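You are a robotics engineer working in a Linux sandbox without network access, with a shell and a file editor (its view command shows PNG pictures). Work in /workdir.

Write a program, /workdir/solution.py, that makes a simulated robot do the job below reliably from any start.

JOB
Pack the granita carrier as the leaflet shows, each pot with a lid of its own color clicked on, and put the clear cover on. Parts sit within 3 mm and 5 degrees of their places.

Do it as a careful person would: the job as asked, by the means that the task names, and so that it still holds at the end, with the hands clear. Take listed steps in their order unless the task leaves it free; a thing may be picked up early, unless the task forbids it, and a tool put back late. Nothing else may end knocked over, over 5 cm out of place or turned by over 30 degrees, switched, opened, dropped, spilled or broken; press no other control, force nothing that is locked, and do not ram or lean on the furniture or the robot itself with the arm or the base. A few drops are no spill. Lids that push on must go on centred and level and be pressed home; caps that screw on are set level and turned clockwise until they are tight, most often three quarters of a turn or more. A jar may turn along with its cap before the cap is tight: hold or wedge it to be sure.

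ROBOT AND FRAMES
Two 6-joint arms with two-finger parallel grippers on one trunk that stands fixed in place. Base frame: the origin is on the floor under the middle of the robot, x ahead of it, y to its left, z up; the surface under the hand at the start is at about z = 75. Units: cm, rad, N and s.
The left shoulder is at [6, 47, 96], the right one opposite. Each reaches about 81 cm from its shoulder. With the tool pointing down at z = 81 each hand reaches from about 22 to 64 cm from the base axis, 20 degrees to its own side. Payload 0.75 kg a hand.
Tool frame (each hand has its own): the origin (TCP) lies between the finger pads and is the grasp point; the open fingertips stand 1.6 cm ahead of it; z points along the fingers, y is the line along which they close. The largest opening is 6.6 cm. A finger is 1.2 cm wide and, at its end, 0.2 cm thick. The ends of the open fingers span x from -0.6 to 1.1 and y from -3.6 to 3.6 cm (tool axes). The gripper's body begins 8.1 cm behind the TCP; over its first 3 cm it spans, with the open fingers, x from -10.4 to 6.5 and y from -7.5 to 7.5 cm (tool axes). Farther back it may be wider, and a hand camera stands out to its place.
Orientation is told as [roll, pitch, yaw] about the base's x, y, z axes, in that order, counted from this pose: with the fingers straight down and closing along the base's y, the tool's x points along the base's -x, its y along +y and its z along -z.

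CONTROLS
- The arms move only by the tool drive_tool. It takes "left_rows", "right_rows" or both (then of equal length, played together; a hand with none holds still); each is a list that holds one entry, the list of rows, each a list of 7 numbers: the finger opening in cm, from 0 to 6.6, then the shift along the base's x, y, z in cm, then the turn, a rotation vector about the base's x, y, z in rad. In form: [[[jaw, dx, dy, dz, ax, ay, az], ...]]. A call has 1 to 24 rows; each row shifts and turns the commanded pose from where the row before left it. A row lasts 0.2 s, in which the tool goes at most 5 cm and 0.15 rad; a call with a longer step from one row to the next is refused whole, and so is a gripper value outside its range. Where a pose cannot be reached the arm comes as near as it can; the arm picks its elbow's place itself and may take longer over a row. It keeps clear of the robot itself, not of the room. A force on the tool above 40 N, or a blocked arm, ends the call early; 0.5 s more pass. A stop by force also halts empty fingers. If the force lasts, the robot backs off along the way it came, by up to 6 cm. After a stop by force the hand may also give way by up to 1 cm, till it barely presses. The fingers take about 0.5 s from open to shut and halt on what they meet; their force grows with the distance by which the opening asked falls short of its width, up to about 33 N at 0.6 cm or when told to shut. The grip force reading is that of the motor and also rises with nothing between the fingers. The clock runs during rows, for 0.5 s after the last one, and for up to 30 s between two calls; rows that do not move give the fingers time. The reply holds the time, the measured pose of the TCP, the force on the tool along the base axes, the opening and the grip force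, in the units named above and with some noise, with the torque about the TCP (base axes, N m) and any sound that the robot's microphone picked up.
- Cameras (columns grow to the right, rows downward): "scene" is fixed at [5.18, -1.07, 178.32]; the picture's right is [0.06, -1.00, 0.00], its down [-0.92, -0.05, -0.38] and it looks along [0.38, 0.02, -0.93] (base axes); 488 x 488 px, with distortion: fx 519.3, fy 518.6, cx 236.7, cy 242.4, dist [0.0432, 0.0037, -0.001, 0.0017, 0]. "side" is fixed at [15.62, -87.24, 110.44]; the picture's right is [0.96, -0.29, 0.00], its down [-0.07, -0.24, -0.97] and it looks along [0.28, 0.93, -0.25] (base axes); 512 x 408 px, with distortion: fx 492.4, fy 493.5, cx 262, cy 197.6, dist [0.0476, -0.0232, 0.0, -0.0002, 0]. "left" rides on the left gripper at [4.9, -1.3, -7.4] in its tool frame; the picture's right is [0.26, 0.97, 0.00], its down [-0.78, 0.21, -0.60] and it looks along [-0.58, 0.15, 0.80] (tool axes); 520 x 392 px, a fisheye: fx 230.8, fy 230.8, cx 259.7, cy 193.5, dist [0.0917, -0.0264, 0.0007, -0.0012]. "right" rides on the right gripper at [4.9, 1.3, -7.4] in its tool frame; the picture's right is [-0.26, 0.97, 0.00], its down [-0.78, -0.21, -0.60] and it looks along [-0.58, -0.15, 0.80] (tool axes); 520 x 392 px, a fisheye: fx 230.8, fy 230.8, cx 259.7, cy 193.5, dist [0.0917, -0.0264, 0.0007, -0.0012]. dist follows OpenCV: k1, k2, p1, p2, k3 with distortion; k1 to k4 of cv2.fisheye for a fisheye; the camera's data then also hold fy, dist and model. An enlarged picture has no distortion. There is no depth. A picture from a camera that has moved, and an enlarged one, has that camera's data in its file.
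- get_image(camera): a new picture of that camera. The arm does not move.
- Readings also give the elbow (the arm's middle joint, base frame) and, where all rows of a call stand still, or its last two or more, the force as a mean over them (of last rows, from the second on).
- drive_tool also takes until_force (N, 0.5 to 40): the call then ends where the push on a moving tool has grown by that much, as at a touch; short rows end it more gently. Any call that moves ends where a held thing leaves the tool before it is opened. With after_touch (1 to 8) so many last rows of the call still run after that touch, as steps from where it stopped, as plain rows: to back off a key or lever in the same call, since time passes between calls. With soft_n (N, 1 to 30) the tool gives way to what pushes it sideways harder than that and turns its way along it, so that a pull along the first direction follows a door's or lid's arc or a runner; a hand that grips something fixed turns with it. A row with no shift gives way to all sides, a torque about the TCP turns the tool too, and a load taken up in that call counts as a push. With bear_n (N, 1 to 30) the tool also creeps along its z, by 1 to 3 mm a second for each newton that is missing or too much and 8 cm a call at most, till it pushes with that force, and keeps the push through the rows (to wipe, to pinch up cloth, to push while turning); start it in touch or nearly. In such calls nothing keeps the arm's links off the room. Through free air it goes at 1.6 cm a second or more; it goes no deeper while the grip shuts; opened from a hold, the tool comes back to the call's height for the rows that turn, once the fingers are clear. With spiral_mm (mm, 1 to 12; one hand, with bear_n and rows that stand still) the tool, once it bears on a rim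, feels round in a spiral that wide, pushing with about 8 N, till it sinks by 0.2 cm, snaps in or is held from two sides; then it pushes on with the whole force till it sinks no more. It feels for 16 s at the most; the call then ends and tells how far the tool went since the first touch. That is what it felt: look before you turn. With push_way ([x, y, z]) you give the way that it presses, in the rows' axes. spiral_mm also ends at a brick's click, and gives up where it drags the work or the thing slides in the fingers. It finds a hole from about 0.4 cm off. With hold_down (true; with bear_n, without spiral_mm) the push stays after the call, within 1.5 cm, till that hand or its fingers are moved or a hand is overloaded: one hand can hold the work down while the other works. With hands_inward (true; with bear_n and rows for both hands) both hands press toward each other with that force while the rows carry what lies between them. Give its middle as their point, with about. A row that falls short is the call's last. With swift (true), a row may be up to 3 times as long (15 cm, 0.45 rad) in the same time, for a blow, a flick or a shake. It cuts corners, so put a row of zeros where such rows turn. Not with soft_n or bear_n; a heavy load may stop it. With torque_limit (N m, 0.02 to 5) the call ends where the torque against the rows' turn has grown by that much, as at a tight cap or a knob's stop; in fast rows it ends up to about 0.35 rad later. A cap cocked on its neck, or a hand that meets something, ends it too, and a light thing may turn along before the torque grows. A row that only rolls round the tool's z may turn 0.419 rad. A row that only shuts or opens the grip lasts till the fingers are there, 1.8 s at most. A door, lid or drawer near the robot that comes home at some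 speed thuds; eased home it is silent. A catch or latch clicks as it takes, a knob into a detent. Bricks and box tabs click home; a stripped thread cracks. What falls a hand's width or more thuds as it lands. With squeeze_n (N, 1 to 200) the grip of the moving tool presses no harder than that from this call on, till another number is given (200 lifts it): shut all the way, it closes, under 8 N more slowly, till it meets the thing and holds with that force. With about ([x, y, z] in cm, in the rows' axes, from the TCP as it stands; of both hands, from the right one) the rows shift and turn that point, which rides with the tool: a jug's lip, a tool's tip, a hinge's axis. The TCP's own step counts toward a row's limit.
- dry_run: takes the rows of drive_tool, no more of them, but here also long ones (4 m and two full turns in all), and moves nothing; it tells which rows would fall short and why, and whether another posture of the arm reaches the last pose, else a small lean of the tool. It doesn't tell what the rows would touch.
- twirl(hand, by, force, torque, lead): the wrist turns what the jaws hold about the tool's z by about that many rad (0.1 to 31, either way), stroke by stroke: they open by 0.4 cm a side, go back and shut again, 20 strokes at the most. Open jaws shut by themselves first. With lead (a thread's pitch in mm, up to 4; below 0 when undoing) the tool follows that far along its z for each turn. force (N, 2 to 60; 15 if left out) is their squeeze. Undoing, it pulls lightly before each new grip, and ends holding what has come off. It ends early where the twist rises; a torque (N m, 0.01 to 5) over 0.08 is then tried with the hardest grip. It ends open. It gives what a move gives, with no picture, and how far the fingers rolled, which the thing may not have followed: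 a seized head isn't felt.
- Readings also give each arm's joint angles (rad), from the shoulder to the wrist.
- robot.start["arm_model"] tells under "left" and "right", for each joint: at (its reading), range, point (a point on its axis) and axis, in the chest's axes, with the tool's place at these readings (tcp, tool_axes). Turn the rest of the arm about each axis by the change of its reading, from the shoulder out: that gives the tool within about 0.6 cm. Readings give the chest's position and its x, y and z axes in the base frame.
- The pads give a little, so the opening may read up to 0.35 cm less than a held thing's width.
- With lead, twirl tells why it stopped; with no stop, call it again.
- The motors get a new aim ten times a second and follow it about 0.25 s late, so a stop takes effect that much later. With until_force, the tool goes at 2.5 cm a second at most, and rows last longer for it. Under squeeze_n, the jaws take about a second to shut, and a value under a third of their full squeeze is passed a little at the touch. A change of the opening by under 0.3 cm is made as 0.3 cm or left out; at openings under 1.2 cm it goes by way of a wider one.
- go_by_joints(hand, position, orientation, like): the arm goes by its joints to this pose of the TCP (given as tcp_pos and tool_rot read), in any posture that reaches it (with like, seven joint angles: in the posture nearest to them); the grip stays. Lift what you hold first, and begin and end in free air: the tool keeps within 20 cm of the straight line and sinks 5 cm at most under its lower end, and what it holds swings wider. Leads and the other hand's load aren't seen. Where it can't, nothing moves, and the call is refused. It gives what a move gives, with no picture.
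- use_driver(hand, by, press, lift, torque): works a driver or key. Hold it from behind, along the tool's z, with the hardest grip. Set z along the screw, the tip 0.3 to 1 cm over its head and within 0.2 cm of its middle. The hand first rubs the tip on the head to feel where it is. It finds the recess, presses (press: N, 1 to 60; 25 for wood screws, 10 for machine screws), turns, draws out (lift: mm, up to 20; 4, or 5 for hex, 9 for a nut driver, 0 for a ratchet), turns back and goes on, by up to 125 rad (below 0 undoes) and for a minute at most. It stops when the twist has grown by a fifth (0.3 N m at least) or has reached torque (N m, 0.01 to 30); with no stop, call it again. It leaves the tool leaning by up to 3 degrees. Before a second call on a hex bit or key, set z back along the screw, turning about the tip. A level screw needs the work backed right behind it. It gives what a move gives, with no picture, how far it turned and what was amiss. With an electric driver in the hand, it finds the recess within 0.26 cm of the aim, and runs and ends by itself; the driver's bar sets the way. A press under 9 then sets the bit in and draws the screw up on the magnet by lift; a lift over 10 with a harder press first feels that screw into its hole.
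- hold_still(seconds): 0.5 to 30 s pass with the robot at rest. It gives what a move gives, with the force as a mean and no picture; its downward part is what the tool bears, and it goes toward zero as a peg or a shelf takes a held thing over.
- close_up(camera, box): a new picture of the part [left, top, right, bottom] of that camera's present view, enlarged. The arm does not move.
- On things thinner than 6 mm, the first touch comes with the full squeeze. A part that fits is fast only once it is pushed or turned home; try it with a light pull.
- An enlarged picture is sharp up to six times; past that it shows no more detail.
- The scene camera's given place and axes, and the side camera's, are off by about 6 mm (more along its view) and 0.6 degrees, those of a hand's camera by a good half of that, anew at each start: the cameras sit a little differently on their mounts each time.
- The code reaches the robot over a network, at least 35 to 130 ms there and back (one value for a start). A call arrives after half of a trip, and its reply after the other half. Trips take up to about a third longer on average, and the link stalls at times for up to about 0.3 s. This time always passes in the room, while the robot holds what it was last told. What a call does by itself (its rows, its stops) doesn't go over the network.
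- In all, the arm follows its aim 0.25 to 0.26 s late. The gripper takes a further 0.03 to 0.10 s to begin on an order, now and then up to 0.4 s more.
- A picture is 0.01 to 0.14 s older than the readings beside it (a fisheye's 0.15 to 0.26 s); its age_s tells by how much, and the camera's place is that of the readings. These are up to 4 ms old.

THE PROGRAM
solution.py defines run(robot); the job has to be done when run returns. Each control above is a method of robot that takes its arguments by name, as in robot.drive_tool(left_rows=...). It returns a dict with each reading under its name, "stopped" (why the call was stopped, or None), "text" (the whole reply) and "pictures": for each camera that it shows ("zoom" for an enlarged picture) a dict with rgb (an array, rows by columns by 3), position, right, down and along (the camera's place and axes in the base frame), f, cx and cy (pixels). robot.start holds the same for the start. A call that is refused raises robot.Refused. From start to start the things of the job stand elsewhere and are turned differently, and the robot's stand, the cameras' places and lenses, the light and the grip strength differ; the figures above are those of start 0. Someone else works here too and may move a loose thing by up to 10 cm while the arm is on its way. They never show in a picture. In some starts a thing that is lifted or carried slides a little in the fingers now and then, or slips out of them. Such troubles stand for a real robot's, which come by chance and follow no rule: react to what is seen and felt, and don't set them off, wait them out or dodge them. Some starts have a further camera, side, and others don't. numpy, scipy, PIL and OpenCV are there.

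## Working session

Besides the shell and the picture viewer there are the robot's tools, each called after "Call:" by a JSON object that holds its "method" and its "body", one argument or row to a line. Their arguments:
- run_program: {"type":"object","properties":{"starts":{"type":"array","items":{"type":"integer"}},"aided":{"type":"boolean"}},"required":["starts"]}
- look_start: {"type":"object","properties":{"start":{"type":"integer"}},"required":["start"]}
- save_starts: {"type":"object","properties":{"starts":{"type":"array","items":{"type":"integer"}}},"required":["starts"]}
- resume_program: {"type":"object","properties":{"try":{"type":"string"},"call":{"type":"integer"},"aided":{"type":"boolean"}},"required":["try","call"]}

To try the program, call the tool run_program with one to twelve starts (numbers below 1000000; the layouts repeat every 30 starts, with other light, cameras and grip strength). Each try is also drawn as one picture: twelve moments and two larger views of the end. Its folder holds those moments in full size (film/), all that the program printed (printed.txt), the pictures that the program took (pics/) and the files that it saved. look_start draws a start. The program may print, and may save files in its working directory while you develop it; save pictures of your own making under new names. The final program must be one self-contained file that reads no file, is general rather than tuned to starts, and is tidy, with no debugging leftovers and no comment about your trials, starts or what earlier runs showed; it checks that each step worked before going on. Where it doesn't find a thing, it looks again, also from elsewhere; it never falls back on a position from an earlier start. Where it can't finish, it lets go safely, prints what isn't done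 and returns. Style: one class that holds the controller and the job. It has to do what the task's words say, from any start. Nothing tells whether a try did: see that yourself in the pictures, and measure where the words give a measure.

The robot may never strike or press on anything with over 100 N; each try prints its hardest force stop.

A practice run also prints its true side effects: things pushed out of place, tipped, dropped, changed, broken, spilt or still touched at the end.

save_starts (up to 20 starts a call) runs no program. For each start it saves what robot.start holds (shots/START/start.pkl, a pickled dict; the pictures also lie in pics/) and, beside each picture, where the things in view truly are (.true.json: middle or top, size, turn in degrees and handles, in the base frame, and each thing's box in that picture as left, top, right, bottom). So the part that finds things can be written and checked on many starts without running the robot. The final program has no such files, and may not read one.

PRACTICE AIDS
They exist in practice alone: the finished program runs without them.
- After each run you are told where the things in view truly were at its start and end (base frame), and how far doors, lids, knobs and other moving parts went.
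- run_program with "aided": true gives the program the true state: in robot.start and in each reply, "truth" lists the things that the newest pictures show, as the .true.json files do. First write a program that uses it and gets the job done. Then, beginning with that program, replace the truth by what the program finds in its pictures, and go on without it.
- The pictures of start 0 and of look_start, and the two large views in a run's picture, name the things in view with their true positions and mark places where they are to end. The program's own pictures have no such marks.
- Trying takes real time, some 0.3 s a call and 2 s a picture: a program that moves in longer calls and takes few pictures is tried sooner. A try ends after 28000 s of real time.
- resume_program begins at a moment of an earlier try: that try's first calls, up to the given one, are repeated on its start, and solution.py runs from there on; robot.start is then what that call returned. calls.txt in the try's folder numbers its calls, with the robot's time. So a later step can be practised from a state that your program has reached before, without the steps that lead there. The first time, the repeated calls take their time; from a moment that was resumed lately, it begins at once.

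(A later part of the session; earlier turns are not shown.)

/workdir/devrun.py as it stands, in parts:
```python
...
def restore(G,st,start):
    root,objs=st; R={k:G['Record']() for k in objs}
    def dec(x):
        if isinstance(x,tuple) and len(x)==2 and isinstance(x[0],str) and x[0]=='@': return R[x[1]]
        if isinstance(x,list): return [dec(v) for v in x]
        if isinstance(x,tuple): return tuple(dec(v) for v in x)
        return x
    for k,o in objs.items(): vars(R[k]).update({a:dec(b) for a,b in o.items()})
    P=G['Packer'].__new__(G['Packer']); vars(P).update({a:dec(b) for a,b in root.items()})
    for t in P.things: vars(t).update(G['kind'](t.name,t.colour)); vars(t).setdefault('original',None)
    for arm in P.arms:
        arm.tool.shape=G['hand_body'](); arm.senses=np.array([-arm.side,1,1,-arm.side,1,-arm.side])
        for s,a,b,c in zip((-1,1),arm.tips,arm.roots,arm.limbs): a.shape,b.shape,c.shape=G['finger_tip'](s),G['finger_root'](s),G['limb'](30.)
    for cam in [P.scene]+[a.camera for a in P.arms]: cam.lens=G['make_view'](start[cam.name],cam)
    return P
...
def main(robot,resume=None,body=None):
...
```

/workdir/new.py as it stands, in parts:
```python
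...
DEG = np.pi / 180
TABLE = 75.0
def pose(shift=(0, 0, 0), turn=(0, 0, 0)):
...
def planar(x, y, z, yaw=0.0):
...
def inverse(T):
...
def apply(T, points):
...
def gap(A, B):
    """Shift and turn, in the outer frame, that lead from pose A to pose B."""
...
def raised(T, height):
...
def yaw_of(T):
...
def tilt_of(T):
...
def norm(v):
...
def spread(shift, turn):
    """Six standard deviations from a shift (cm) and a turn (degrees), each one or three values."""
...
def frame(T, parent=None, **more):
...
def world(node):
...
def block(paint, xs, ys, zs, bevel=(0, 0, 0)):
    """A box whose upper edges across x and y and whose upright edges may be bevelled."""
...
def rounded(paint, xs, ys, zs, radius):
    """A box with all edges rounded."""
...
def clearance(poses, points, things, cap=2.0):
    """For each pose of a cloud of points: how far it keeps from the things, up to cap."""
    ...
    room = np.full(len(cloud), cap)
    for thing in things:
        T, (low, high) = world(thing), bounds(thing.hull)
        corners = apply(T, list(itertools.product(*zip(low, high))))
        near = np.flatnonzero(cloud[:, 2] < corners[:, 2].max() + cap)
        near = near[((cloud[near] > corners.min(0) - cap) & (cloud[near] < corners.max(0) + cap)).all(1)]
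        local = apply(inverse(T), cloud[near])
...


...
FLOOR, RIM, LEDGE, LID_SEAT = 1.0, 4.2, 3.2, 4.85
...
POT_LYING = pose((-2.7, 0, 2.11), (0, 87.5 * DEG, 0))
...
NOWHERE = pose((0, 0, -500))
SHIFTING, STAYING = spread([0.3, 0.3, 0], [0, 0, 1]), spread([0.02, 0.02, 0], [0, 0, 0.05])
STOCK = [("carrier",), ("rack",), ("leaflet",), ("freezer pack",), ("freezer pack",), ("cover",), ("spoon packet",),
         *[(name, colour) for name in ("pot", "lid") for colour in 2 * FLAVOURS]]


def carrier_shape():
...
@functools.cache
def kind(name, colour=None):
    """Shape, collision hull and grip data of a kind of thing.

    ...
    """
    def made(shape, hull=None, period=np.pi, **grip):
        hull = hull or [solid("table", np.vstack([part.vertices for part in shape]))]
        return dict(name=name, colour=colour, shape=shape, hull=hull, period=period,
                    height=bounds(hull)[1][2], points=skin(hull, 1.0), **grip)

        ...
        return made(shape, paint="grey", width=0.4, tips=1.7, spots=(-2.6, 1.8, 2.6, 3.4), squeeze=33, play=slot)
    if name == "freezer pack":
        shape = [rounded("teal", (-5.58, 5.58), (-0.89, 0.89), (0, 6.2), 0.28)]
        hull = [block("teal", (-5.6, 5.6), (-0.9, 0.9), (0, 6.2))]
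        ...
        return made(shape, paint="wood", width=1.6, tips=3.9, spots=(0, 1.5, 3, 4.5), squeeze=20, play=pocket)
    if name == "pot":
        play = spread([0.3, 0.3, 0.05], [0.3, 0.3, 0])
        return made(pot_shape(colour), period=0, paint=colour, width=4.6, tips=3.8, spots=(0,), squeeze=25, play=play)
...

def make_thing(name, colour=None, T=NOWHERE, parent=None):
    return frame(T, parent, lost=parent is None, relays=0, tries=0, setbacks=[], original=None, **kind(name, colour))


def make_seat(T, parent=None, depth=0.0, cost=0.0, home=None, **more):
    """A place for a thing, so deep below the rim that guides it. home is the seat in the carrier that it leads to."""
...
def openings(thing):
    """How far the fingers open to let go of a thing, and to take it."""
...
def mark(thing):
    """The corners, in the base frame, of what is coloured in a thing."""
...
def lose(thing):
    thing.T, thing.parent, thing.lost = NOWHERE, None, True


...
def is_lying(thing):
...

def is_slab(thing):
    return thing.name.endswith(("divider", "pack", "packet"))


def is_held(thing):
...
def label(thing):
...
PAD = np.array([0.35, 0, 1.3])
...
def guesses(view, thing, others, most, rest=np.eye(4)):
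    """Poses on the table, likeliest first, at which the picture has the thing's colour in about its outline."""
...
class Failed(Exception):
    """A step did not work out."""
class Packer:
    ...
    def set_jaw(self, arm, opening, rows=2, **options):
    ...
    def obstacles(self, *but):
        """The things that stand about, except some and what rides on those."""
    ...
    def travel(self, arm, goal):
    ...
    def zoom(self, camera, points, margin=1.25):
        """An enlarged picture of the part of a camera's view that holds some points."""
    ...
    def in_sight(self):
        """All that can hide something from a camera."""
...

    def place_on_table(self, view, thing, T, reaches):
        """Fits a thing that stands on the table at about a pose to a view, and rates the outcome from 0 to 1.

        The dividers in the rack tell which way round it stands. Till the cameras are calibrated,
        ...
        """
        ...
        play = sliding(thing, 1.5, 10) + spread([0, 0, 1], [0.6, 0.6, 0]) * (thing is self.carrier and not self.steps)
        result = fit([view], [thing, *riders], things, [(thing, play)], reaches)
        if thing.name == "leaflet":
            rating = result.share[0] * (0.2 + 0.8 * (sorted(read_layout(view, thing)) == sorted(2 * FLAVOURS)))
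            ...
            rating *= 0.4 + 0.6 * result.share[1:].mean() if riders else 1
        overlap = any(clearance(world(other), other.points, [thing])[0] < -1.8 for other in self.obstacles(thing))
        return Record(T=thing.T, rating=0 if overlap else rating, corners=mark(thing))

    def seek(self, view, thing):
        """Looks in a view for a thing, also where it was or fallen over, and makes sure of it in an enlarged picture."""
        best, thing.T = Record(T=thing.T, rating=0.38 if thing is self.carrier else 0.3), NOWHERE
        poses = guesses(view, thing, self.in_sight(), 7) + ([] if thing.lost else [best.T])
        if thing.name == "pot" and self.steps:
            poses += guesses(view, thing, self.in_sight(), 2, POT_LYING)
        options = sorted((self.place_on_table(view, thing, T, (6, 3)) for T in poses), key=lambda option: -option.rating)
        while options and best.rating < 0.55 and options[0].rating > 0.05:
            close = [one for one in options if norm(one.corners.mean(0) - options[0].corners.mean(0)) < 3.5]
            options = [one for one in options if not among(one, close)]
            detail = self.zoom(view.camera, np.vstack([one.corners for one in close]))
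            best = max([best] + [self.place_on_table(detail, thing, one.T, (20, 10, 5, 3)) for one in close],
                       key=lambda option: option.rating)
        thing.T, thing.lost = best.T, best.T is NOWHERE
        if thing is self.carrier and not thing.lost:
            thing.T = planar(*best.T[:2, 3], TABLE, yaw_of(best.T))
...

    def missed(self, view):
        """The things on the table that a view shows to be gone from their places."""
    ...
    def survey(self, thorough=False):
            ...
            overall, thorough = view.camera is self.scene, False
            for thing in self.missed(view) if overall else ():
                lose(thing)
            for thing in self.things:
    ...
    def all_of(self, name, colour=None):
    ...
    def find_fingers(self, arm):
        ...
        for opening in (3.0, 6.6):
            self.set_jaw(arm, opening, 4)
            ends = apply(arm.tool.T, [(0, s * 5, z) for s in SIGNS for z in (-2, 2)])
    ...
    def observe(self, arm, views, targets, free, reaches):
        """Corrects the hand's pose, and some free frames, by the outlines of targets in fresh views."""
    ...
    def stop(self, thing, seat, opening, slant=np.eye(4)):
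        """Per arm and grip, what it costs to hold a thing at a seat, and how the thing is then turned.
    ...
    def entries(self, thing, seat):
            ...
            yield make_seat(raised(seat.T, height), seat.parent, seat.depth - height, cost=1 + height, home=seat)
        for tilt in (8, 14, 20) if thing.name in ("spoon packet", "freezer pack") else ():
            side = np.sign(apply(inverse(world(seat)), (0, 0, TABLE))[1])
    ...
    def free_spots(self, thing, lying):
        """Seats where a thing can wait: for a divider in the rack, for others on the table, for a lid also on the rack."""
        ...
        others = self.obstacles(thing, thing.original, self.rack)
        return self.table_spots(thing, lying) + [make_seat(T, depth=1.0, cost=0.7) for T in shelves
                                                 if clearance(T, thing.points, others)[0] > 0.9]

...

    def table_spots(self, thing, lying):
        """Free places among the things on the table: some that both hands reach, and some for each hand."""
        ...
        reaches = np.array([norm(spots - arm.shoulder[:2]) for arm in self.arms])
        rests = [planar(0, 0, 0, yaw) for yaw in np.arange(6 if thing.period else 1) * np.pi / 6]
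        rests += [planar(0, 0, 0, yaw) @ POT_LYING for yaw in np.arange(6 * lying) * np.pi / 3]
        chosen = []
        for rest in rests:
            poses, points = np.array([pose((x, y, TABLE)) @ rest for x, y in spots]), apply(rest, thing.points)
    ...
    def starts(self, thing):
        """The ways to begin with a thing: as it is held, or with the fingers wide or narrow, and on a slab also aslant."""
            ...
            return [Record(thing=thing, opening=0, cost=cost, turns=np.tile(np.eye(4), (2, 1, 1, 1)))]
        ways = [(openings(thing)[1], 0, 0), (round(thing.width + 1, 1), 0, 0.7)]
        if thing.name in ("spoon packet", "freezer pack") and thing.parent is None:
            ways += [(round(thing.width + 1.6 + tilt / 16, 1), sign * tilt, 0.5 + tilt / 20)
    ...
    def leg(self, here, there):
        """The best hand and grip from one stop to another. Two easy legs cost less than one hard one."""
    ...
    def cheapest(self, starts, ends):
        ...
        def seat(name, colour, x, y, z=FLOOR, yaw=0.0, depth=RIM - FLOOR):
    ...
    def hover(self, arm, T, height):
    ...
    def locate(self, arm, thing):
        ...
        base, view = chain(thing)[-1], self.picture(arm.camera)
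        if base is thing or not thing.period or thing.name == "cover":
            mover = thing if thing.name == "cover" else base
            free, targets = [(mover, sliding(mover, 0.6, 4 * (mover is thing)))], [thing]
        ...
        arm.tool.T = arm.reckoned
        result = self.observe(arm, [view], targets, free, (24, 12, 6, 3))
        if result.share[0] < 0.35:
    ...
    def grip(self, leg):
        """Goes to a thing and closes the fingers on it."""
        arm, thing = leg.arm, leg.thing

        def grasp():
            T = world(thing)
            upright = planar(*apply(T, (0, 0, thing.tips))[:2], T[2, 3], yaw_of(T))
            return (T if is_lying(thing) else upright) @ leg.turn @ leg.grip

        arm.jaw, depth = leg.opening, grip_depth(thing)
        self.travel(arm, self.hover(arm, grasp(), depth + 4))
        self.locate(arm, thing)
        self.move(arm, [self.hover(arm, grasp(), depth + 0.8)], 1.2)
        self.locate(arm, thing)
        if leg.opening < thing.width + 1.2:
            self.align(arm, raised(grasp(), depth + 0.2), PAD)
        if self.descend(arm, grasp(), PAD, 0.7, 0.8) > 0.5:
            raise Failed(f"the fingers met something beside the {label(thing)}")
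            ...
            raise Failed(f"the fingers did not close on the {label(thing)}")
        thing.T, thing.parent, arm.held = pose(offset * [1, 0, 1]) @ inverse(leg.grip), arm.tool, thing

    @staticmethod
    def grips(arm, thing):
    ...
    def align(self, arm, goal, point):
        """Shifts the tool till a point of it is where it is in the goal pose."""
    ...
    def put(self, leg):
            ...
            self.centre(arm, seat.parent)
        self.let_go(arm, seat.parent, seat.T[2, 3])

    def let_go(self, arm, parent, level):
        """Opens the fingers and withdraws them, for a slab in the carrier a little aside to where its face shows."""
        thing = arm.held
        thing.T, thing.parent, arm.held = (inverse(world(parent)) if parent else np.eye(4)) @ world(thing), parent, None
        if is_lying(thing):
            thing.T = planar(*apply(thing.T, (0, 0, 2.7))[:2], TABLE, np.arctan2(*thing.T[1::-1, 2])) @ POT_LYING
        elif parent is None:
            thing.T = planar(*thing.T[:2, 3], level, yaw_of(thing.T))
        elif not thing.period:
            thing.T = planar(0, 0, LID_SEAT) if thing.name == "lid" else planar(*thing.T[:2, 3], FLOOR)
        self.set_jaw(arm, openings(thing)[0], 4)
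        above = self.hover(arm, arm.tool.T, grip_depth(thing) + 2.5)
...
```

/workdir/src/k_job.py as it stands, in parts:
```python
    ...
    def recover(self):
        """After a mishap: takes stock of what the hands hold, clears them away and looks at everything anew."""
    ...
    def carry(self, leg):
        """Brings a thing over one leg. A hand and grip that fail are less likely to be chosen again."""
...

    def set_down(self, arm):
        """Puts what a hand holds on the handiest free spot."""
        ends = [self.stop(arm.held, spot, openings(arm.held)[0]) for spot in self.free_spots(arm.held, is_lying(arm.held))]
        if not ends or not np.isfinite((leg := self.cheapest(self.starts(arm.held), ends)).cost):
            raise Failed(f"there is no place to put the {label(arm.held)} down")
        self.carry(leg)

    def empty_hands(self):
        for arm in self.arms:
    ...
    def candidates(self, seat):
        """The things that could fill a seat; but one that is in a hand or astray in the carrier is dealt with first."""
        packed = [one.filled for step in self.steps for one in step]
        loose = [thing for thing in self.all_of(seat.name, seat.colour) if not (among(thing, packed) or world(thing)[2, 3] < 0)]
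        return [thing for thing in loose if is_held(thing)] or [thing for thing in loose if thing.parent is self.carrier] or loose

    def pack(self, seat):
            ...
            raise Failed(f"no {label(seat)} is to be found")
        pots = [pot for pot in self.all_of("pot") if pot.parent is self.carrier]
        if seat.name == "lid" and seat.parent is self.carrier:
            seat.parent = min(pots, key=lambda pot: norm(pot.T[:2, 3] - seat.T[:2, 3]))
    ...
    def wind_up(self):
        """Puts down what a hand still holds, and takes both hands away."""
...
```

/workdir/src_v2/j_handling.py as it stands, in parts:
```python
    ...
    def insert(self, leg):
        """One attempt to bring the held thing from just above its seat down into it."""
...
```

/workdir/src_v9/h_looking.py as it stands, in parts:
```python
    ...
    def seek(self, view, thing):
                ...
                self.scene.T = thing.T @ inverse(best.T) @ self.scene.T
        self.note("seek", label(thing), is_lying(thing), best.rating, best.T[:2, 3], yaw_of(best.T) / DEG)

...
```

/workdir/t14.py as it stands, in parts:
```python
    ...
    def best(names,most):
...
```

View /workdir/runs/055_start172/film.png

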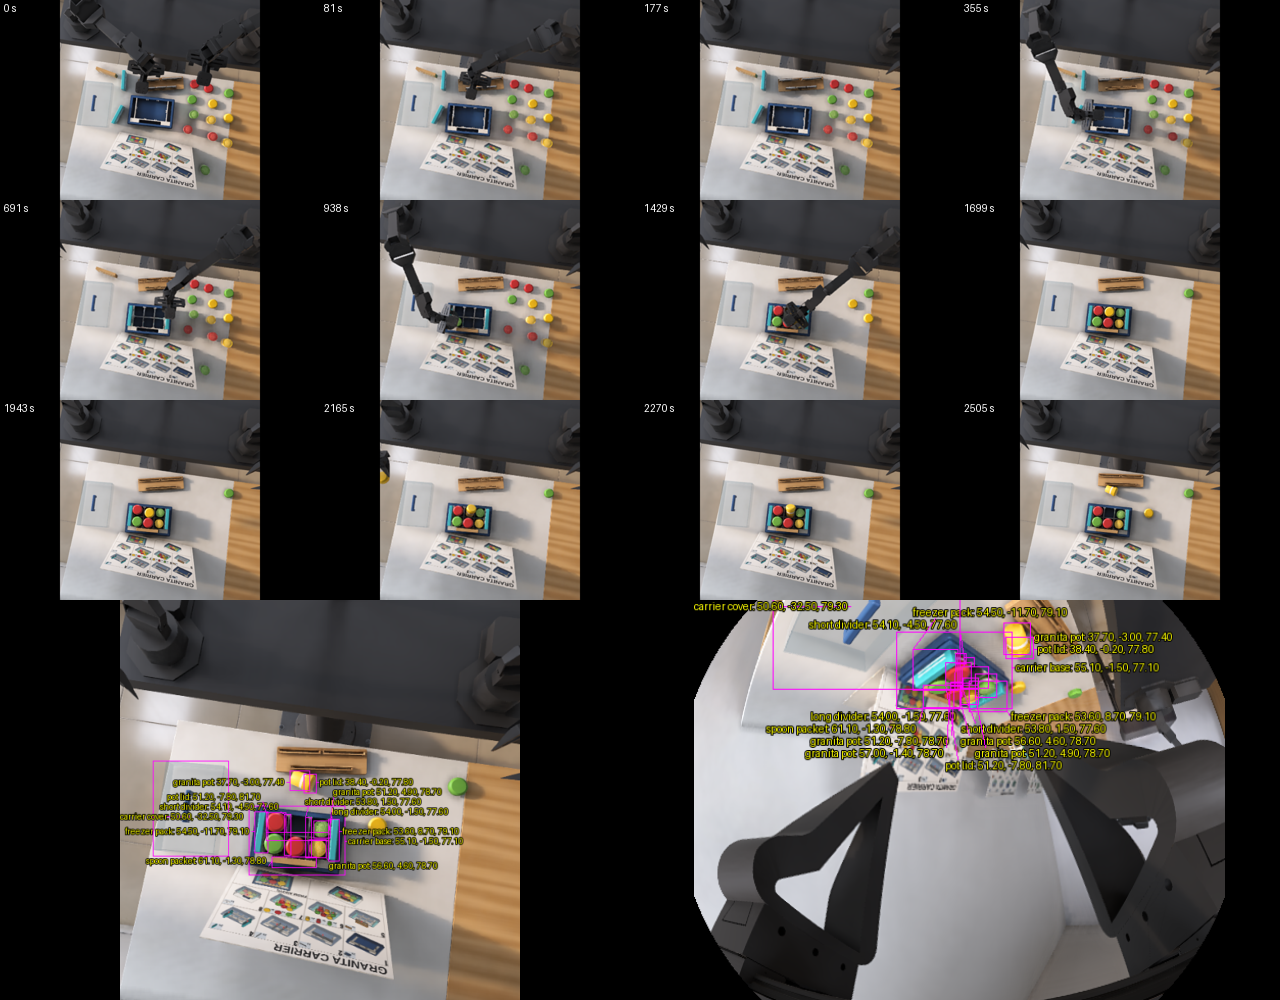

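```bash
cd /workdir && grep -vE "nudge" runs/055_start172/log.txt | awk '$1>=836 && $1<=945' | grep -v "^ *[0-9]*   obs" | cut -c1-150 | head -50; ls runs/055_start172/pics | awk -F_ '$1>=849 && $1<=860' | grep png | tr '\n' ' '; ls runs/055_start178/pics | awk -F_ '$1>=237 && $1<=264' | grep png | tr '\n' ' '
```

```text
 836 PACK step 5 call 836 t 2424
 839   show [130]
 839 REVIEW [0.82 1.   1.   1.  ] [ 5.96  1.87  1.01  5.93 -4.11  1.01 -0.06  1.92  1.  ]
 839 leg yellow lid left 30.00 6.24 [51.33 -1.31 80.85]
 847 gripped [ 0.03 -0.17  0.04] 5.25
 849    STOP stopped in row 24 (left hand): the held thing left the tool; the commanded pose is now the measured one
 849 FAILED the left arm was stopped on its way: stopped in row 24 (left hand): the held thing left the tool; the commanded pose is now the measured o
 854 seek carrier False 0.51 [55.42 -1.02] -86.25
 854 seek yellow lid False 0.30 [0. 0.] 0.00
 858 seek carrier False 0.51 [55.42 -1.02] -86.25
 858 seek yellow lid False 0.30 [0. 0.] 0.00
 862 seek yellow lid False 0.30 [0. 0.] 0.00
 864 seek yellow lid False 0.30 [0. 0.] 0.00
 868 seek yellow lid False 0.30 [0. 0.] 0.00
 871 seek yellow lid False 0.55 [40.58 33.98] 0.00
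 871 PACK step 5 call 871 t 2469
 874   show [133]
 874 REVIEW [0.81 1.   1.   1.  ] [ 5.96  1.87  1.02  5.93 -4.1   1.01 -0.06  1.92  1.  ]
 874 leg yellow lid left 30.00 7.89 [51.33 -1.31 80.85]
 883 gripped [-0.02 -0.02  0.02] 5.25
 887 slide [-0.25 -0.2   0.17 -0.54 -0.12 -0.  ] [6.45]
 890 slide [ 0.04  0.03 -0.08 -0.2  -0.2   0.  ] [6.79]
 897 aligned [ 1.54 -1.2  13.75 -1.13 -0.97  0.54]
 900 down [ 0.39 -0.67 13.82 -1.47 -1.28  0.43] [ 12.7 -13.3   9.6]
 904 slide [-0.02 -0.05  0.08 -0.49 -0.59 -0.  ] [6.13]
 911 aligned [ 1.06 -1.34 13.64 -0.54 -0.94 -0.08]
 917    SOUND heard: snap
 918 down [ 0.5  -0.67 12.62 -1.05 -1.33 -0.11] [ 6.1 -7.1 21.3]
 922 slide [ 0.06  0.05  0.    0.3  -0.38  0.  ] [6.66]
 929 aligned [ 1.3  -0.93 12.57 -0.25 -0.12  0.1 ]
 933 down [ 0.68 -0.05 12.68 -0.71 -0.55  0.21] [ 11.7 -11.1  15.8]
 934 FAILED the yellow lid did not go into place
 939 seek carrier False 0.52 [55.42 -1.02] -86.24
 939 seek yellow lid False 0.30 [0. 0.] 0.00
 942 seek carrier False 0.52 [55.42 -1.02] -86.24
 942 seek yellow lid False 0.30 [0. 0.] 0.00
 944 seek yellow lid False 0.30 [0. 0.] 0.00
850_zoom.png 852_left.png 854_left.png 255_left.png 256_zoom.png 257_zoom.png 260_zoom.png 264_right.png 
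```

```bash
cd /workdir && cat src/e_search.py; sed -n '/^def outline/,$p' src/d_vision.py | grep -nE "^def |\"\"\""
```

```text
# ----------------------------------------------------------------------------
# Finding things by their colours
# ----------------------------------------------------------------------------

GRID = 0.4
AREA = np.stack(np.meshgrid(np.arange(16, 96, GRID), np.arange(-62, 56, GRID), indexing="ij"), -1)


def chroma(logs):
    return (logs[..., 0] - logs[..., 2]) / 2 ** 0.5 + 1j * (logs @ [-1, 2, -1]) / 6 ** 0.5


def table_tint(view):
    """The colour that the grey table has in a picture: the commonest bright and nearly neutral one."""
    spots = AREA[25:130:2, 50:235:2].reshape(-1, 2)
    uv = pixels(view, np.c_[spots, np.full(len(spots), TABLE)])
    colours = view.rgb[tuple(uv[in_picture(view, uv)].round().astype(int).T[::-1])]
    if len(colours) < 50:
        return np.array(PAINT["table"], float)
    colours = colours[colours.sum(1) >= np.percentile(colours.sum(1), 40)]
    tints = chroma(np.log(colours + 12))
    samples = tints[::len(tints) // 60 + 1]
    alike = abs(tints - samples[:, None]) < 0.05
    return np.median(colours[alike[np.argmax(alike.sum(1) * np.maximum(0.45 - abs(samples), 0.01))]], 0)


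def hues(view):
    """Per pixel the paint whose hue it has, or 0 where it is white, grey or black."""
    if view.hues is None:
        balanced = cv2.GaussianBlur(view.rgb, (0, 0), 0.7) * PAINT["table"] / view.tint
        tint = chroma(np.log(balanced + 12))
        nearest = abs(np.angle(tint[..., None] / chroma(LOG_PAINT[FIRST_HUE:]))).argmin(2)
        view.hues = np.where(abs(tint) > 0.19, nearest + FIRST_HUE, 0)
    return view.hues


def footprint(corners, yaw, hollow):
    """A matched filter: what lies inside the outline counts, and what lies just round it counts against."""
    size = int(norm(corners).max() / GRID) + 5
    inside = np.zeros((2 * size + 1,) * 2, np.uint8)
    turned_corners = corners @ pose(turn=(0, 0, yaw))[:2, :2].T / GRID + size
    cv2.fillConvexPoly(inside, cv2.convexHull((16 * turned_corners[:, ::-1]).round().astype(np.int32)), 1, shift=4)
    around = cv2.dilate(inside, disc(1.3)) - inside
    if hollow:
        inside -= cv2.erode(inside, disc(1.6))
    return (inside / inside.sum() - 0.7 * around / around.sum()).astype(np.float32)


def disc(radius):
    return cv2.getStructuringElement(cv2.MORPH_ELLIPSE, (2 * int(radius / GRID) + 1,) * 2)


def guesses(view, thing, others, most, rest=np.eye(4)):
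    """Poses on the table, likeliest first, at which the picture has the thing's colour in about its outline."""
    printed = thing.name == "leaflet"
    corners = apply(rest, np.vstack([part.vertices for part in thing.shape if PAINTS[part.paint] == thing.paint]))
    middle = (corners.min(0) + corners.max(0)) / 2
    mask = np.isin(hues(view), [PAINTS.index(paint) for paint in (("blue", "teal", *FLAVOURS) if printed else [thing.paint])])
    expected = cast(others, world(view.camera)[:3, 3], sight(view, np.c_[columns, rows].astype(float)))[1]
    mask[rows, columns] = expected != hues(view)[rows, columns]
    levels = middle[2] + np.ptp(corners[:, 2]) * np.array([0] if printed else [-0.2, 0.5])
    maps = [pixels(view, np.dstack([AREA, np.full(AREA.shape[:2], TABLE + z)])).astype(np.float32) for z in levels]
    seen = np.mean([cv2.remap(mask.astype(np.float32), uv, None, cv2.INTER_LINEAR) for uv in maps], 0)
    if thing.paint == "wood":
        patches = cv2.connectedComponents((seen > 0.6).astype(np.uint8))[1]
        expanse = (patches > 0) & (np.bincount(patches.ravel())[patches] * GRID ** 2 > 400)
        seen[cv2.dilate(expanse.astype(np.uint8), disc(1)) > 0] *= 0.5
    if printed:
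        yaws = np.arange(-130, -49, 10) * DEG
    else:
        yaws = np.zeros(1) if thing.period == 0 and tilt_of(rest) < 0.1 else np.arange(0, 180, 7.5) * DEG
    filters = [footprint((corners - middle)[:, :2], yaw, thing.name == "carrier") for yaw in yaws]
    scores = np.array([cv2.filter2D(seen, -1, kernel) for kernel in filters])
    best, found = scores.max(0), []
    for _ in range(most):
        if best.max() < 0.2:
            break
        i, j = np.unravel_index(best.argmax(), best.shape)
        for half_turn in (0, np.pi) if thing.period > np.pi and not printed or tilt_of(rest) > 0.1 else (0,):
            found.append(planar(*AREA[i, j], TABLE, yaws[scores[:, i, j].argmax()] + half_turn)
                         @ pose((-middle[0], -middle[1], 0)) @ rest)
        best[norm(AREA - AREA[i, j]) < 0.5 * np.ptp(corners[:, :2], axis=0).max()] = 0
    return found


def judge(view, thing, things):
    """How well the picture's colours bear a thing out.

    match: the share of its visible colour that is right; spill: the share of its surround that has its colour
    for no other reason; visible and shown: the share of it, and the pixels of it, that are in view.
    """
    eye, (low, high) = world(view.camera)[:3, 3], bounds([part for part in thing.shape if part.paint >= FIRST_HUE])
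    uv = pixels(view, apply(world(thing), list(itertools.product(*zip(low - 0.8, high + 0.8)))))
    first, last = np.maximum(uv.min(0), -view.size / 2), np.minimum(uv.max(0), 1.5 * view.size)
    step = max(np.sqrt(np.prod(np.maximum(last - first, 1)) / 3000), 0.7)
    grid = np.stack(np.meshgrid(*[np.arange(a, max(b, a + 1), step) for a, b in zip(first, last)]), -1)
    uv = grid.reshape(-1, 2)
    rays = sight(view, uv)
    depth, own, _ = cast([thing], eye, rays)
    behind, without, _ = cast([other for other in things if other is not thing], eye, rays)
    inside = in_picture(view, uv)
    seen = hues(view)[tuple(np.where(inside[:, None], uv, 0).round().astype(int).T[::-1])]
    coloured = own >= FIRST_HUE
    near = cv2.dilate(coloured.reshape(grid.shape[:2]).astype(np.uint8), np.ones((7, 7), np.uint8)).ravel() > 0
    shown = coloured & inside & (depth < behind)
    around = near & ~coloured & inside & (without != PAINTS.index(thing.paint))
    return Record(match=(seen == own)[shown].sum() / max(shown.sum(), 1),
                  spill=(seen == PAINTS.index(thing.paint))[around].sum() / max(around.sum(), 1),
                  visible=shown.sum() / max(coloured.sum(), 1), shown=shown.sum() * step ** 2)


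def read_layout(view, leaflet):
    """The colours that the leaflet's picture from above shows in the carrier's cells."""
    layout = []
    for x, y in CELLS:
        spots = [on_leaflet(x + dx, y + dy) for dx, dy in itertools.product((-1.2, 0, 1.2), repeat=2)]
        uv = np.clip(pixels(view, apply(world(leaflet), spots)), 0, view.size - 1).round().astype(int)
        layout.append(PAINTS[np.bincount(hues(view)[uv[:, 1], uv[:, 0]]).argmax()])
    return layout
1:def outline(view, thing, things):
2:    """The visible outline points of a thing, and how the colour changes across each: in even light, shade and glint."""
31:def trace(view, thing, things, reach, most=500):
32:    """For outline points of a thing: the best three edges that the picture has across each."""
63:def misfit(edges, free):
64:    """Distances (px) from outline points to their edges, and the derivatives by the free frames."""
81:def find_slide(views, thing, things):
82:    """Tries every slide and turn of a held thing between the pads, and takes the one that the pictures bear out best."""
93:def fit(views, targets, things, free, reaches=(12, 5, 3)):
94:    """Moves the free frames, each within its spread, till the targets' outlines lie on the pictures' edges.
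97:    """
```

```bash
cd /workdir && cp -r src src_v10 && python3 - <<'E'
import glob,re,collections
n=0; C=collections.Counter(); rows=collections.defaultdict(list)
for f in sorted(glob.glob('runs/0[345]*_start*/log.txt')):
    L=open(f).read().split('\n')
    if not any('sighting' in l for l in L): continue
    n+=1; leg=''
    for i,l in enumerate(L):
        if ' leg ' in l: leg=re.search(r'leg (.*?) (left|right)',l)[1].split()[-1]
        if 'held thing left' in l and 'STOP' in l:
            s=next((x for x in L[i:i+40] if 'seek' in x and leg in x),''); m=re.search(r'(False|True) ([\d.]+)',s)
            C[leg]+=1; rows[leg].append('r%s%s'%(re.search(r'row (\d+)',l)[1],'' if not m else 'L' if m[1]=='True' else '?' if float(m[2])<.5 else ''))
print(n,dict(C)); [print(k,*v) for k,v in rows.items()]
E
sed -n '/^def fit/,$p' src/d_vision.py | head -50; sed -n 1,40p replay.py | cut -c1-200; grep -n "" runs/055_start178/calls.txt | sed -n '236,248p' | tr '\n' ';'; ls runs/055_start178/states runs/055_start172/states | tr '\n' ' '
```

```text
132 {'pot': 20, 'pack': 7, 'cover': 3, 'packet': 3, 'lid': 1}
pot r6 r6 r8 r6 r6 r6 r6 r1 r6 r4 r6 r5L r11L r6 r6 r6 r6 r6 r6 r6
pack r6 r5 r4 r6 r6 r6 r5?
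cover r5 r4 r6
packet r6 r6 r5
lid r24?
def fit(views, targets, things, free, reaches=(12, 5, 3)):
    """Moves the free frames, each within its spread, till the targets' outlines lie on the pictures' edges.

    Returns the information matrix of the frames and, per target, how much of its outline was found.
    """
    origins = [node.T.copy() for node, _ in free]
    prior = np.diag(np.concatenate([1 / np.maximum(sigma, 1e-5) ** 2 for _, sigma in free]))
    for reach in reaches:
        traces = [edges for view in views for thing in targets
                  if among(thing, view.only or things) and (edges := trace(view, thing, view.only or things, reach))]
        for width in np.geomspace(0.6 * reach, max(0.2 * reach, 0.7), 5):
            H = prior.copy()
            g = prior @ np.concatenate([twist(inverse(node.T) @ T) for (node, _), T in zip(free, origins)])
            for edges in traces:
                error, J = misfit(edges, free)
                belief = edges.score * np.exp(-0.5 * (error / width) ** 2)
                belief /= belief.sum(1, keepdims=True) + 0.15
                weight = 1 / (1.0 + 0.5 * width ** 2)
                H += weight * J.T @ (J * belief.sum(1)[:, None])
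                g += weight * J.T @ (belief * error).sum(1)
            step = np.linalg.solve(H, g).reshape(-1, 6)
            for (node, _), move in zip(free, step):
                node.T = node.T @ pose(move[:3], move[3:])
    tally = np.zeros((len(targets), 2))
    for edges in traces:
        close = (abs(misfit(edges, free)[0]) < edges.near) & (edges.score > 0)
        tally[[t is edges.thing for t in targets].index(True)] += close.any(1).sum(), len(close)
    return Record(information=H, found=tally[:, 0], share=tally[:, 0] / np.maximum(tally[:, 1], 1), traces=traces)

"""replays recorded replies from a saved state up to a call, with the present sources"""
from off import *
from rk import views_of
class Stop(BaseException): pass
class Fake:
    class Refused(Exception): pass
    def __init__(s,run,first,last): s.calls,s.files=views_of(run); s.i=first; s.last=last
    def __getattr__(s,n):
        def call(**k):
            if s.i>=s.last: raise Stop()
            name,_,r=s.calls[s.i]
            if name!=n: print('diverged at',s.i,name,n); raise Stop()
            r=dict(r)
            if s.i in s.files:
                f=s.files[s.i]; p=json.load(open(f)); p['rgb']=cv2.imread(f[:-4]+'png')[:,:,::-1].copy(); r['pictures']={'zoom' if n=='close_up' else k['camera']:p}
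            s.i+=1; return r
        return call
def replay(run,last,tags=('slide',),first=None):
    sts=[int(os.path.basename(f)[:4]) for f in sorted(glob.glob('runs/%s/states/*.pkl'%run))]
    first=max(c for c in sts if c<last) if first is None else first
    P=load(run,first); P.robot=R=Fake(run,first,last); U=np.array([10,10,10,57.3,57.3,57.3])
    P.note=lambda *a: print(run,R.i,*[x*U if getattr(x,'shape',0)==(6,) else x for x in a]) if a[0] in tags else None
    try: P.advance()
    except Stop: pass
    except Failed as e: print('FAILED',e)
    return P
if __name__=='__main__':
    for a in sys.argv[1:]:
        run,c=a.split(':'); t=time.process_time(); replay(run,int(c)); print(' cpu %.0f'%(time.process_time()-t))
236:236 397.1 s drive_tool;237:237 399.0 s drive_tool;238:238 400.2 s drive_tool;239:239 406.2 s drive_tool;240:240 407.7 s drive_tool;241:241 408.6 s go_by_joints;242:242 408.7 s get_image;243:243 411.1 s close_up;244:244 413.3 s close_up;245:245 413.6 s close_up;246:246 414.0 s close_up;247:247 414.3 s close_up;248:248 418.8 s drive_tool;runs/055_start172/states: 0000.pkl 0068.pkl 0153.pkl 0195.pkl 0198.pkl 0241.pkl 0289.pkl 0293.pkl 0335.pkl 0357.pkl 0402.pkl 0406.pkl 0441.pkl 0444.pkl 0463.pkl 0483.pkl 0517.pkl 0543.pkl 0566.pkl 0594.pkl 0620.pkl 0643.pkl 0669.pkl 0672.pkl 0693.pkl 0743.pkl 0790.pkl 0836.pkl 0871.pkl 0946.pkl 1009.pkl 1024.pkl 1103.pkl 1167.pkl 1181.pkl 1203.pkl 1229.pkl 1311.pkl 1363.pkl 1376.pkl 1399.pkl 1425.pkl  runs/055_start178/states: 0000.pkl 0085.pkl 0128.pkl 0131.pkl 0177.pkl 0222.pkl 0225.pkl 0274.pkl 0317.pkl 0353.pkl 0393.pkl 0449.pkl 0488.pkl 0526.pkl 0579.pkl 0616.pkl 
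```

```bash
cd /workdir && cat > p11.py <<'E'
def sub(f,a,b):
    p='src/'+f; s=open(p).read(); assert s.count(a)==1,(f,s.count(a),a); open(p,'w').write(s.replace(a,b))
c='c_things.py'
sub(c,'''SHIFTING, STAYING = spread([0.3, 0.3, 0], [0, 0, 1]), spread([0.02, 0.02, 0], [0, 0, 0.05])
''','''SHIFTING, STAYING = spread([0.3, 0.3, 0], [0, 0, 1]), spread([0.02, 0.02, 0], [0, 0, 0.05])
PACKS = {"freezer pack": np.array([11.16, 1.78, 6.2]), "spoon packet": np.array([12.0, 1.6, 5.6])}
# The stances of a pack: which of its length, thickness and height then run along x, y and z
ON_END, FLAT, UPRIGHT = STANCES = (2, 1, 0), (0, 2, 1), (0, 1, 2)
''')
sub(c,'def kind(name, colour=None):','def kind(name, colour=None, stance=UPRIGHT):')
sub(c,'''        return dict(name=name, colour=colour, shape=shape, hull=hull, period=period,
''','''        return dict(name=name, colour=colour, stance=stance, shape=shape, hull=hull, period=period,
''')
s=open('src/'+c).read(); i=s.index('    if name == "freezer pack":\n        shape'); j=s.index('    if name == "pot":\n        play')
sub(c,s[i:j],'''    if name in PACKS:
        length, width, height = PACKS[name][list(stance)]
        box = (-length / 2, length / 2), (-width / 2, width / 2), (0, height)
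        if name == "freezer pack":
            shape, grip = [rounded("teal", *box, 0.28)], dict(paint="teal", tips=4.1, spots=(0, 1.5, 3), squeeze=33)
        else:
            shape, grip = [block("wood", *box)], dict(paint="wood", tips=3.9, spots=(0, 1.5, 3, 4.5), squeeze=20)
        grip |= {FLAT: dict(tips=0.7, spots=(1.5, 2.5)), ON_END: dict(tips=height - 3.2, spots=(0,))}.get(stance, {})
        return made(shape, [block("table", *box)], width=round(width, 1), play=pocket, **grip)
''')
sub(c,'''    return frame(T, parent, lost=parent is None, relays=0, tries=0, setbacks=[], original=None, **kind(name, colour))
''','''    """A thing. It is astray while it lies as it fell: leaning, flat, or in the carrier."""
    return frame(T, parent, lost=parent is None, astray=False, relays=0, tries=0, setbacks=[], original=None,
                 **kind(name, colour))
''')
sub(c,'''    thing.T, thing.parent, thing.lost = NOWHERE, None, True
''','''    vars(thing).update(kind(thing.name, thing.colour), T=NOWHERE, parent=None, lost=True, astray=False)


def take_stance(pack):
    """Gives a pack the axes and grips that go with the face on which it rests."""
    middle, own = apply(pack.T, (0, 0, pack.height / 2)), pack.T[:3, pack.stance]
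    stance = STANCES[abs(own[2]).argmax()]
    x, _, z = own[:, stance].T * np.sign(own[2, stance[2]])
    vars(pack).update(kind(pack.name, None, stance), T=np.eye(4))
    pack.T[:3] = np.c_[x, np.cross(z, x), z, middle - z * pack.height / 2]


def resting(thing, roll=0, pitch=0, level=0.0):
    """The pose of a thing that is tipped by some degrees, with its middle over the origin and its lowest point at a level."""
    T = pose(turn=(roll * DEG, pitch * DEG, 0)) @ pose((0, 0, -thing.height / 2))
    return raised(T, level - apply(T, thing.points)[:, 2].min())


def landings(thing):
    """How a dropped thing may come to lie, on the table or on top of what the carrier holds."""
    if thing.name in PACKS:
        return [resting(thing, *way) for way in ((25,), (55,), (90,), (0, 90), (90, 0, RIM), (90, 0, 6.0))]
    if thing.name == "pot":
        return [resting(thing, 0, 0, RIM), raised(POT_LYING, RIM), raised(POT_LYING, 6.2)]
    return [resting(thing, 0, 0, level) for level in (6.2, 7.6) if thing.name == "lid"]
''')
sub(c,'''def is_slab(thing):
    return thing.name.endswith(("divider", "pack", "packet"))''','''def tumbling(thing):
    """The spread of a thing that is astray."""
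    return spread(0.6, [10, 10, 10 * (thing.period > 0)])


def is_slab(thing):
    return thing.name in PACKS or "divider" in thing.name''')
h='h_looking.py'
sub(h,'''    def place_on_table(self, view, thing, T, reaches):
        """Fits a thing that stands on the table at about a pose to a view, and rates the outcome from 0 to 1.
''','''    def place(self, view, thing, T, astray, reaches):
        """Fits a thing at about a pose, on the table or astray, to a view, and rates the outcome from 0 to 1.
''')
sub(h,'[(thing, play)], reaches)\n        if thing.name == "leaflet"','[(thing, tumbling(thing) if astray else play)], reaches)\n        if thing.name == "leaflet"')
sub(h,'''        overlap = any(clearance(world(other), other.points, [thing])[0] < -1.8 for other in self.obstacles(thing))
        return Record(T=thing.T, rating=0 if overlap else rating, corners=mark(thing))
''','''        overlap = any(clearance(world(other), other.points, [thing])[0] < -1.8
                      or other.name == thing.name and norm(gap(world(other), thing.T)[:3]) < 1.5
                      for other in self.obstacles(thing))
        return Record(T=thing.T, astray=astray, rating=0 if overlap else rating * (0.8 if astray else 1), corners=mark(thing))

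    def fallen(self, view, thing):
        """Poses in which a thing may be astray: as the view suggests them, and in the empty seats of its kind."""
        rests, back = landings(thing), inverse(self.carrier.T)
        poses = [T for rest in rests for T in guesses(view, thing, self.in_sight(), 2, rest)
                 if apply(T, thing.points)[:, 2].min() < TABLE + 1 or (abs(apply(back, T[:3, 3])[:2]) < (13, 9)).all()]
        return poses + [raised(world(seat), 0.2) for step in self.steps for seat in step
                        if rests and seat.name == thing.name and seat.filled is None]
''')
sub(h,'''        best, thing.T = Record(T=thing.T, rating=0.38 if thing is self.carrier else 0.3), NOWHERE
        poses = guesses(view, thing, self.in_sight(), 7) + ([] if thing.lost else [best.T])
        if thing.name == "pot" and self.steps:
            poses += guesses(view, thing, self.in_sight(), 2, POT_LYING)
        options = sorted((self.place_on_table(view, thing, T, (6, 3)) for T in poses), key=lambda option: -option.rating)
''','''        best, thing.T = Record(T=thing.T, astray=False, rating=0.38 if thing is self.carrier else 0.3), NOWHERE
        poses = guesses(view, thing, self.in_sight(), 7) + ([] if thing.lost else [best.T])
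        if thing.name == "pot" and self.steps:
            poses += guesses(view, thing, self.in_sight(), 2, POT_LYING)
        strays = self.fallen(view, thing) if thing.lost and self.steps else []
        options = [self.place(view, thing, T, astray, (6, 3)) for astray, some in enumerate((poses, strays)) for T in some]
        options.sort(key=lambda option: -option.rating)
''')
sub(h,'''[self.place_on_table(detail, thing, one.T, (20, 10, 5, 3)) for one in close]''','''[self.place(detail, thing, one.T, one.astray, (20, 10, 5, 3)) for one in close]''')
sub(h,'''        thing.T, thing.lost = best.T, best.T is NOWHERE
''','''        thing.T, thing.astray, thing.lost = best.T, best.astray, best.T is NOWHERE
        if thing.name in PACKS and thing.astray:
            take_stance(thing)
''')
sub(h,'''best.T[:2, 3], yaw_of(best.T) / DEG)''','''best.T[:2, 3], yaw_of(best.T) / DEG, *([] if not thing.astray else ["ASTRAY", thing.stance, thing.T[2, 3], tilt_of(thing.T) / DEG]))''')
sub(h,'''            for thing in self.missed(view) if overall else ():
''','''            for thing in self.missed(view) + [thing for thing in self.things if thing.astray] if overall else ():
''')
i_='i_planning.py'
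sub(i_,'''for tilt in (8, 14, 20) if thing.name in ("spoon packet", "freezer pack") else ():''','''for tilt in (8, 14, 20) if thing.name in PACKS else ():''')
sub(i_,'''        return self.table_spots(thing, lying) + [make_seat(T, depth=1.0, cost=0.7) for T in shelves
                                                 if clearance(T, thing.points, others)[0] > 0.9]''','''        rests = [planar(0, 0, 0, yaw) for yaw in np.arange(6 if thing.period else 1) * np.pi / 6]
        rests += [planar(0, 0, 0, yaw) @ POT_LYING for yaw in np.arange(6 * lying) * np.pi / 3]
        return self.table_spots(thing, rests) + [make_seat(T, depth=1.0, cost=0.7) for T in shelves
                                                 if clearance(T, thing.points, others)[0] > 0.9]''')
sub(i_,'def table_spots(self, thing, lying):','def table_spots(self, thing, rests):')
sub(i_,'''        rests = [planar(0, 0, 0, yaw) for yaw in np.arange(6 if thing.period else 1) * np.pi / 6]
        rests += [planar(0, 0, 0, yaw) @ POT_LYING for yaw in np.arange(6 * lying) * np.pi / 3]
        chosen = []''','''        chosen = []''')
sub(i_,'''(round(thing.width + 1, 1), 0, 0.7)]
        if thing.name in ("spoon packet", "freezer pack") and thing.parent is None:''','''(round(min(thing.width + 1, 6.6), 1), 0, 0.7)]
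        if thing.name in PACKS and thing.stance == UPRIGHT and thing.parent is None:''')
j_='j_handling.py'
sub(j_,'''        if base is thing or not thing.period or thing.name == "cover":
''','''        views = [view]
        if thing.astray:
            free, targets = [(thing, tumbling(thing))], [thing]
            views.append(self.zoom(self.scene, mark(thing), 1.6))
        elif base is thing or not thing.period or thing.name == "cover":
''')
sub(j_,'self.observe(arm, [view], targets, free, (24, 12, 6, 3))','self.observe(arm, views, targets, free, (24, 12, 6, 3))')
sub(j_,'''        """Goes to a thing and closes the fingers on it."""
        arm, thing = leg.arm, leg.thing

        def grasp():
            T = world(thing)
            upright = planar(*apply(T, (0, 0, thing.tips))[:2], T[2, 3], yaw_of(T))
            return (T if is_lying(thing) else upright) @ leg.turn @ leg.grip
''','''        """Goes to a thing, along its own axis if it leans, and closes the fingers on it."""
        arm, thing = leg.arm, leg.thing

        def grasp(height=0.0):
            T = world(thing)
            if is_lying(thing):
                return raised(T, height) @ leg.turn @ leg.grip
            upright = planar(*apply(T, (0, 0, thing.tips))[:2], T[2, 3], yaw_of(T))
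            return (T if thing.astray else upright) @ pose((0, 0, height)) @ leg.turn @ leg.grip
''')
sub(j_,'self.travel(arm, self.hover(arm, grasp(), depth + 4))','self.travel(arm, self.hover(arm, grasp(depth + 4), 0))')
sub(j_,'[self.hover(arm, grasp(), depth + 0.8)], 1.2)','[self.hover(arm, grasp(depth + 0.8), 0)], 1.2)')
sub(j_,'''        if leg.opening < thing.width + 1.2:
            self.align(arm, raised(grasp(), depth + 0.2), PAD)
''','''        if thing.astray:
            for height in np.arange(depth + 0.5, 0, -0.3):
                self.align(arm, grasp(height), PAD)
        elif leg.opening < thing.width + 1.2:
            self.align(arm, grasp(depth + 0.2), PAD)
''')
sub(j_,'''@ inverse(leg.grip), arm.tool, thing
''','''@ inverse(leg.grip), arm.tool, thing
        thing.astray = False
''')
sub(j_,'self.let_go(arm, seat.parent, seat.T[2, 3])','self.let_go(arm, seat.parent, TABLE if tilt_of(seat.T) > 1 else seat.T[2, 3])')
sub(j_,'''        thing = arm.held
        thing.T, thing.parent, arm.held = (inverse''','''        thing, opening = arm.held, openings(arm.held)[0]
        thing.T, thing.parent, arm.held = (inverse''')
sub(j_,'''        elif parent is None:
            thing.T = planar''','''        elif parent is None:
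            if thing.name in PACKS:
                take_stance(thing)
            thing.T = planar''')
sub(j_,'self.set_jaw(arm, openings(thing)[0], 4)','self.set_jaw(arm, opening, 4)')
k='k_job.py'
sub(k,'''    def empty_hands(self):''','''    def stand_up(self, pack):
        """Tips a fallen pack by a quarter turn: from its face onto its end, or from its end onto its foot."""
        rests = [planar(0, 0, 0, yaw) @ resting(pack, 0, 90) for yaw in np.arange(12) * np.pi / 6]
        self.put_aside(pack, self.table_spots(pack, rests))

    def empty_hands(self):''')
sub(k,'''    def set_down(self, arm):
        """Puts what a hand holds on the handiest free spot."""
        ends = [self.stop(arm.held, spot, openings(arm.held)[0]) for spot in self.free_spots(arm.held, is_lying(arm.held))]
        if not ends or not np.isfinite((leg := self.cheapest(self.starts(arm.held), ends)).cost):
            raise Failed(f"there is no place to put the {label(arm.held)} down")
        self.carry(leg)
''','''    def put_aside(self, thing, spots):
        """Brings a thing to the handiest of some spots."""
        ends = [self.stop(thing, spot, openings(thing)[0]) for spot in spots]
        if not ends or not np.isfinite((leg := self.cheapest(self.starts(thing), ends)).cost):
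            raise Failed(f"there is no way to put the {label(thing)} down on a free spot")
        self.carry(leg)

    def set_down(self, arm):
        self.put_aside(arm.held, self.free_spots(arm.held, is_lying(arm.held)))
''')
sub(k,'''but one that is in a hand or astray in the carrier is dealt with first."""''','''but one that is in a hand, in the carrier or fallen is dealt with first."""''')
sub(k,'''        return [thing for thing in loose if is_held(thing)] or [thing for thing in loose if thing.parent is self.carrier] or loose
''','''        pressing = [thing for thing in loose if thing.parent is self.carrier or thing.astray or thing.stance != UPRIGHT]
        return [thing for thing in loose if is_held(thing)] or pressing or loose
''')
sub(k,'''        pots = [pot for pot in self.all_of("pot") if pot.parent is self.carrier]
''','''        for thing in things:
            if thing.stance != UPRIGHT:
                return self.stand_up(thing)
        pots = [pot for pot in self.all_of("pot") if pot.parent is self.carrier]
''')
E
python3 p11.py && sed -i "s/for t in P.things: vars(t).update(G\['kind'\](t.name,t.colour)); vars(t).setdefault('original',None)/for t in P.things: vars(t).update(G['kind'](t.name,t.colour,getattr(t,'stance',(0,1,2)))); vars(t).setdefault('original',None); vars(t).setdefault('astray',False)/" devrun.py && python3 build.py new.py | tail -n 1 && cat > solution.py <<'E'
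import sys,os; sys.path.insert(0,'/workdir')
import devrun
def run(robot): devrun.main(robot,resume=open('/workdir/resume.txt').read().strip(),body=body)
def body(G,P,D):
    for arm in P.arms:
        arm.aim=G['forward'](arm.shoulder,arm.q); arm.parked=False; arm.fix=G['np'].eye(4); arm.tool.T=arm.reckoned
    goal=P.steps[P.done]
    pack=P.advance
    def advance():
        if all(s.filled is not None for s in goal) or sum(s.filled is not None for s in goal)>n+1: raise SystemExit
        return pack()
    n=sum(s.filled is not None for s in goal); P.advance=advance
    try:
        P.recover(); P.run()
    except SystemExit: P.wind_up()
E
echo /workdir/runs/055_start178/states/0225.pkl > resume.txt; grep -n go_by runs/055_start172/calls.txt | awk -F: '$1>835 && $1<880'
```

```text
lines 1994 long []
838:838 1449.8 s go_by_joints
852:852 1478.5 s go_by_joints
860:860 1499.1 s go_by_joints
866:866 1511.8 s go_by_joints
873:873 1525.0 s go_by_joints
```

Call:
{"method": "resume_program", "body": {
  "try": "runs/055_start178",
  "call": 241
}}

```text
start 178: the program ran to its end; ended at 587 s after 81 calls; force stops 0; side effects: none; picture: runs/056_start178/film.png
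truly, at the start (base frame, cm): carrier base middle [53.1, -3.1, 77.1], turned -96.0 degrees; long divider middle [36.8, -3.1, 77.8], turned -95.0 degrees; short divider middle [32.6, 3.9, 77.8], turned -95.0 degrees; freezer pack middle [42.8, -20.9, 78.1], turned -16.0 degrees; short divider middle [31.4, -9.2, 77.8], turned -95.0 degrees; freezer pack middle [55.9, -22.1, 78.1], turned -14.0 degrees; spoon packet middle [29.4, -32.1, 77.8], turned -105.0 degrees; granita pot middle [78.1, 31.9, 77.7], turned -134.0 degrees; granita pot middle [56.6, 19.0, 77.7], turned -89.0 degrees; granita pot middle [54.8, 38.4, 77.7], turned -160.0 degrees; granita pot middle [48.5, 15.2, 77.7], turned -76.0 degrees; granita pot middle [52.6, 28.5, 77.7], turned 52.0 degrees; granita pot middle [64.4, 25.5, 77.7], turned -91.0 degrees; carrier cover middle [48.7, -34.9, 79.3], turned -1.0 degrees; pot lid middle [46.9, 38.8, 75.8], turned -4.0 degrees; pot lid middle [32.4, 16.8, 75.8], turned -112.0 degrees
truly, at the end (base frame, cm): carrier base middle [53.1, -3.1, 77.1], turned -96.0 degrees; long divider middle [52.0, -3.0, 77.6], turned -96.0 degrees; short divider middle [51.7, -5.9, 77.6], turned 174.0 degrees; freezer pack middle [42.8, -21.1, 78.1], turned -18.0 degrees; short divider middle [52.4, 0.0, 77.6], turned -6.0 degrees; freezer pack middle [49.9, -18.2, 77.4], turned -6.0 degrees; spoon packet middle [29.4, -32.1, 77.8], turned -105.0 degrees; granita pot middle [78.1, 31.9, 77.7], turned -134.0 degrees; granita pot middle [56.6, 19.0, 77.7], turned -89.0 degrees; granita pot middle [54.8, 38.4, 77.7], turned -160.0 degrees; granita pot middle [48.5, 15.2, 77.7], turned -76.0 degrees; granita pot middle [52.6, 28.5, 77.7], turned 52.0 degrees; granita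 pot middle [64.4, 25.5, 77.7], turned -91.0 degrees; carrier cover middle [48.7, -34.9, 79.3], turned -1.0 degrees; pot lid middle [46.9, 38.8, 75.8], turned -4.0 degrees; pot lid middle [32.4, 16.8, 75.8], turned -112.0 degrees
Gave up: there is no way to put the freezer pack down on a free spot. Not packed: freezer pack, freezer pack, spoon packet, green pot, red pot, red pot, yellow pot, yellow pot, green pot, green lid, red lid, red lid, yellow lid, yellow lid, green lid, cover.
```

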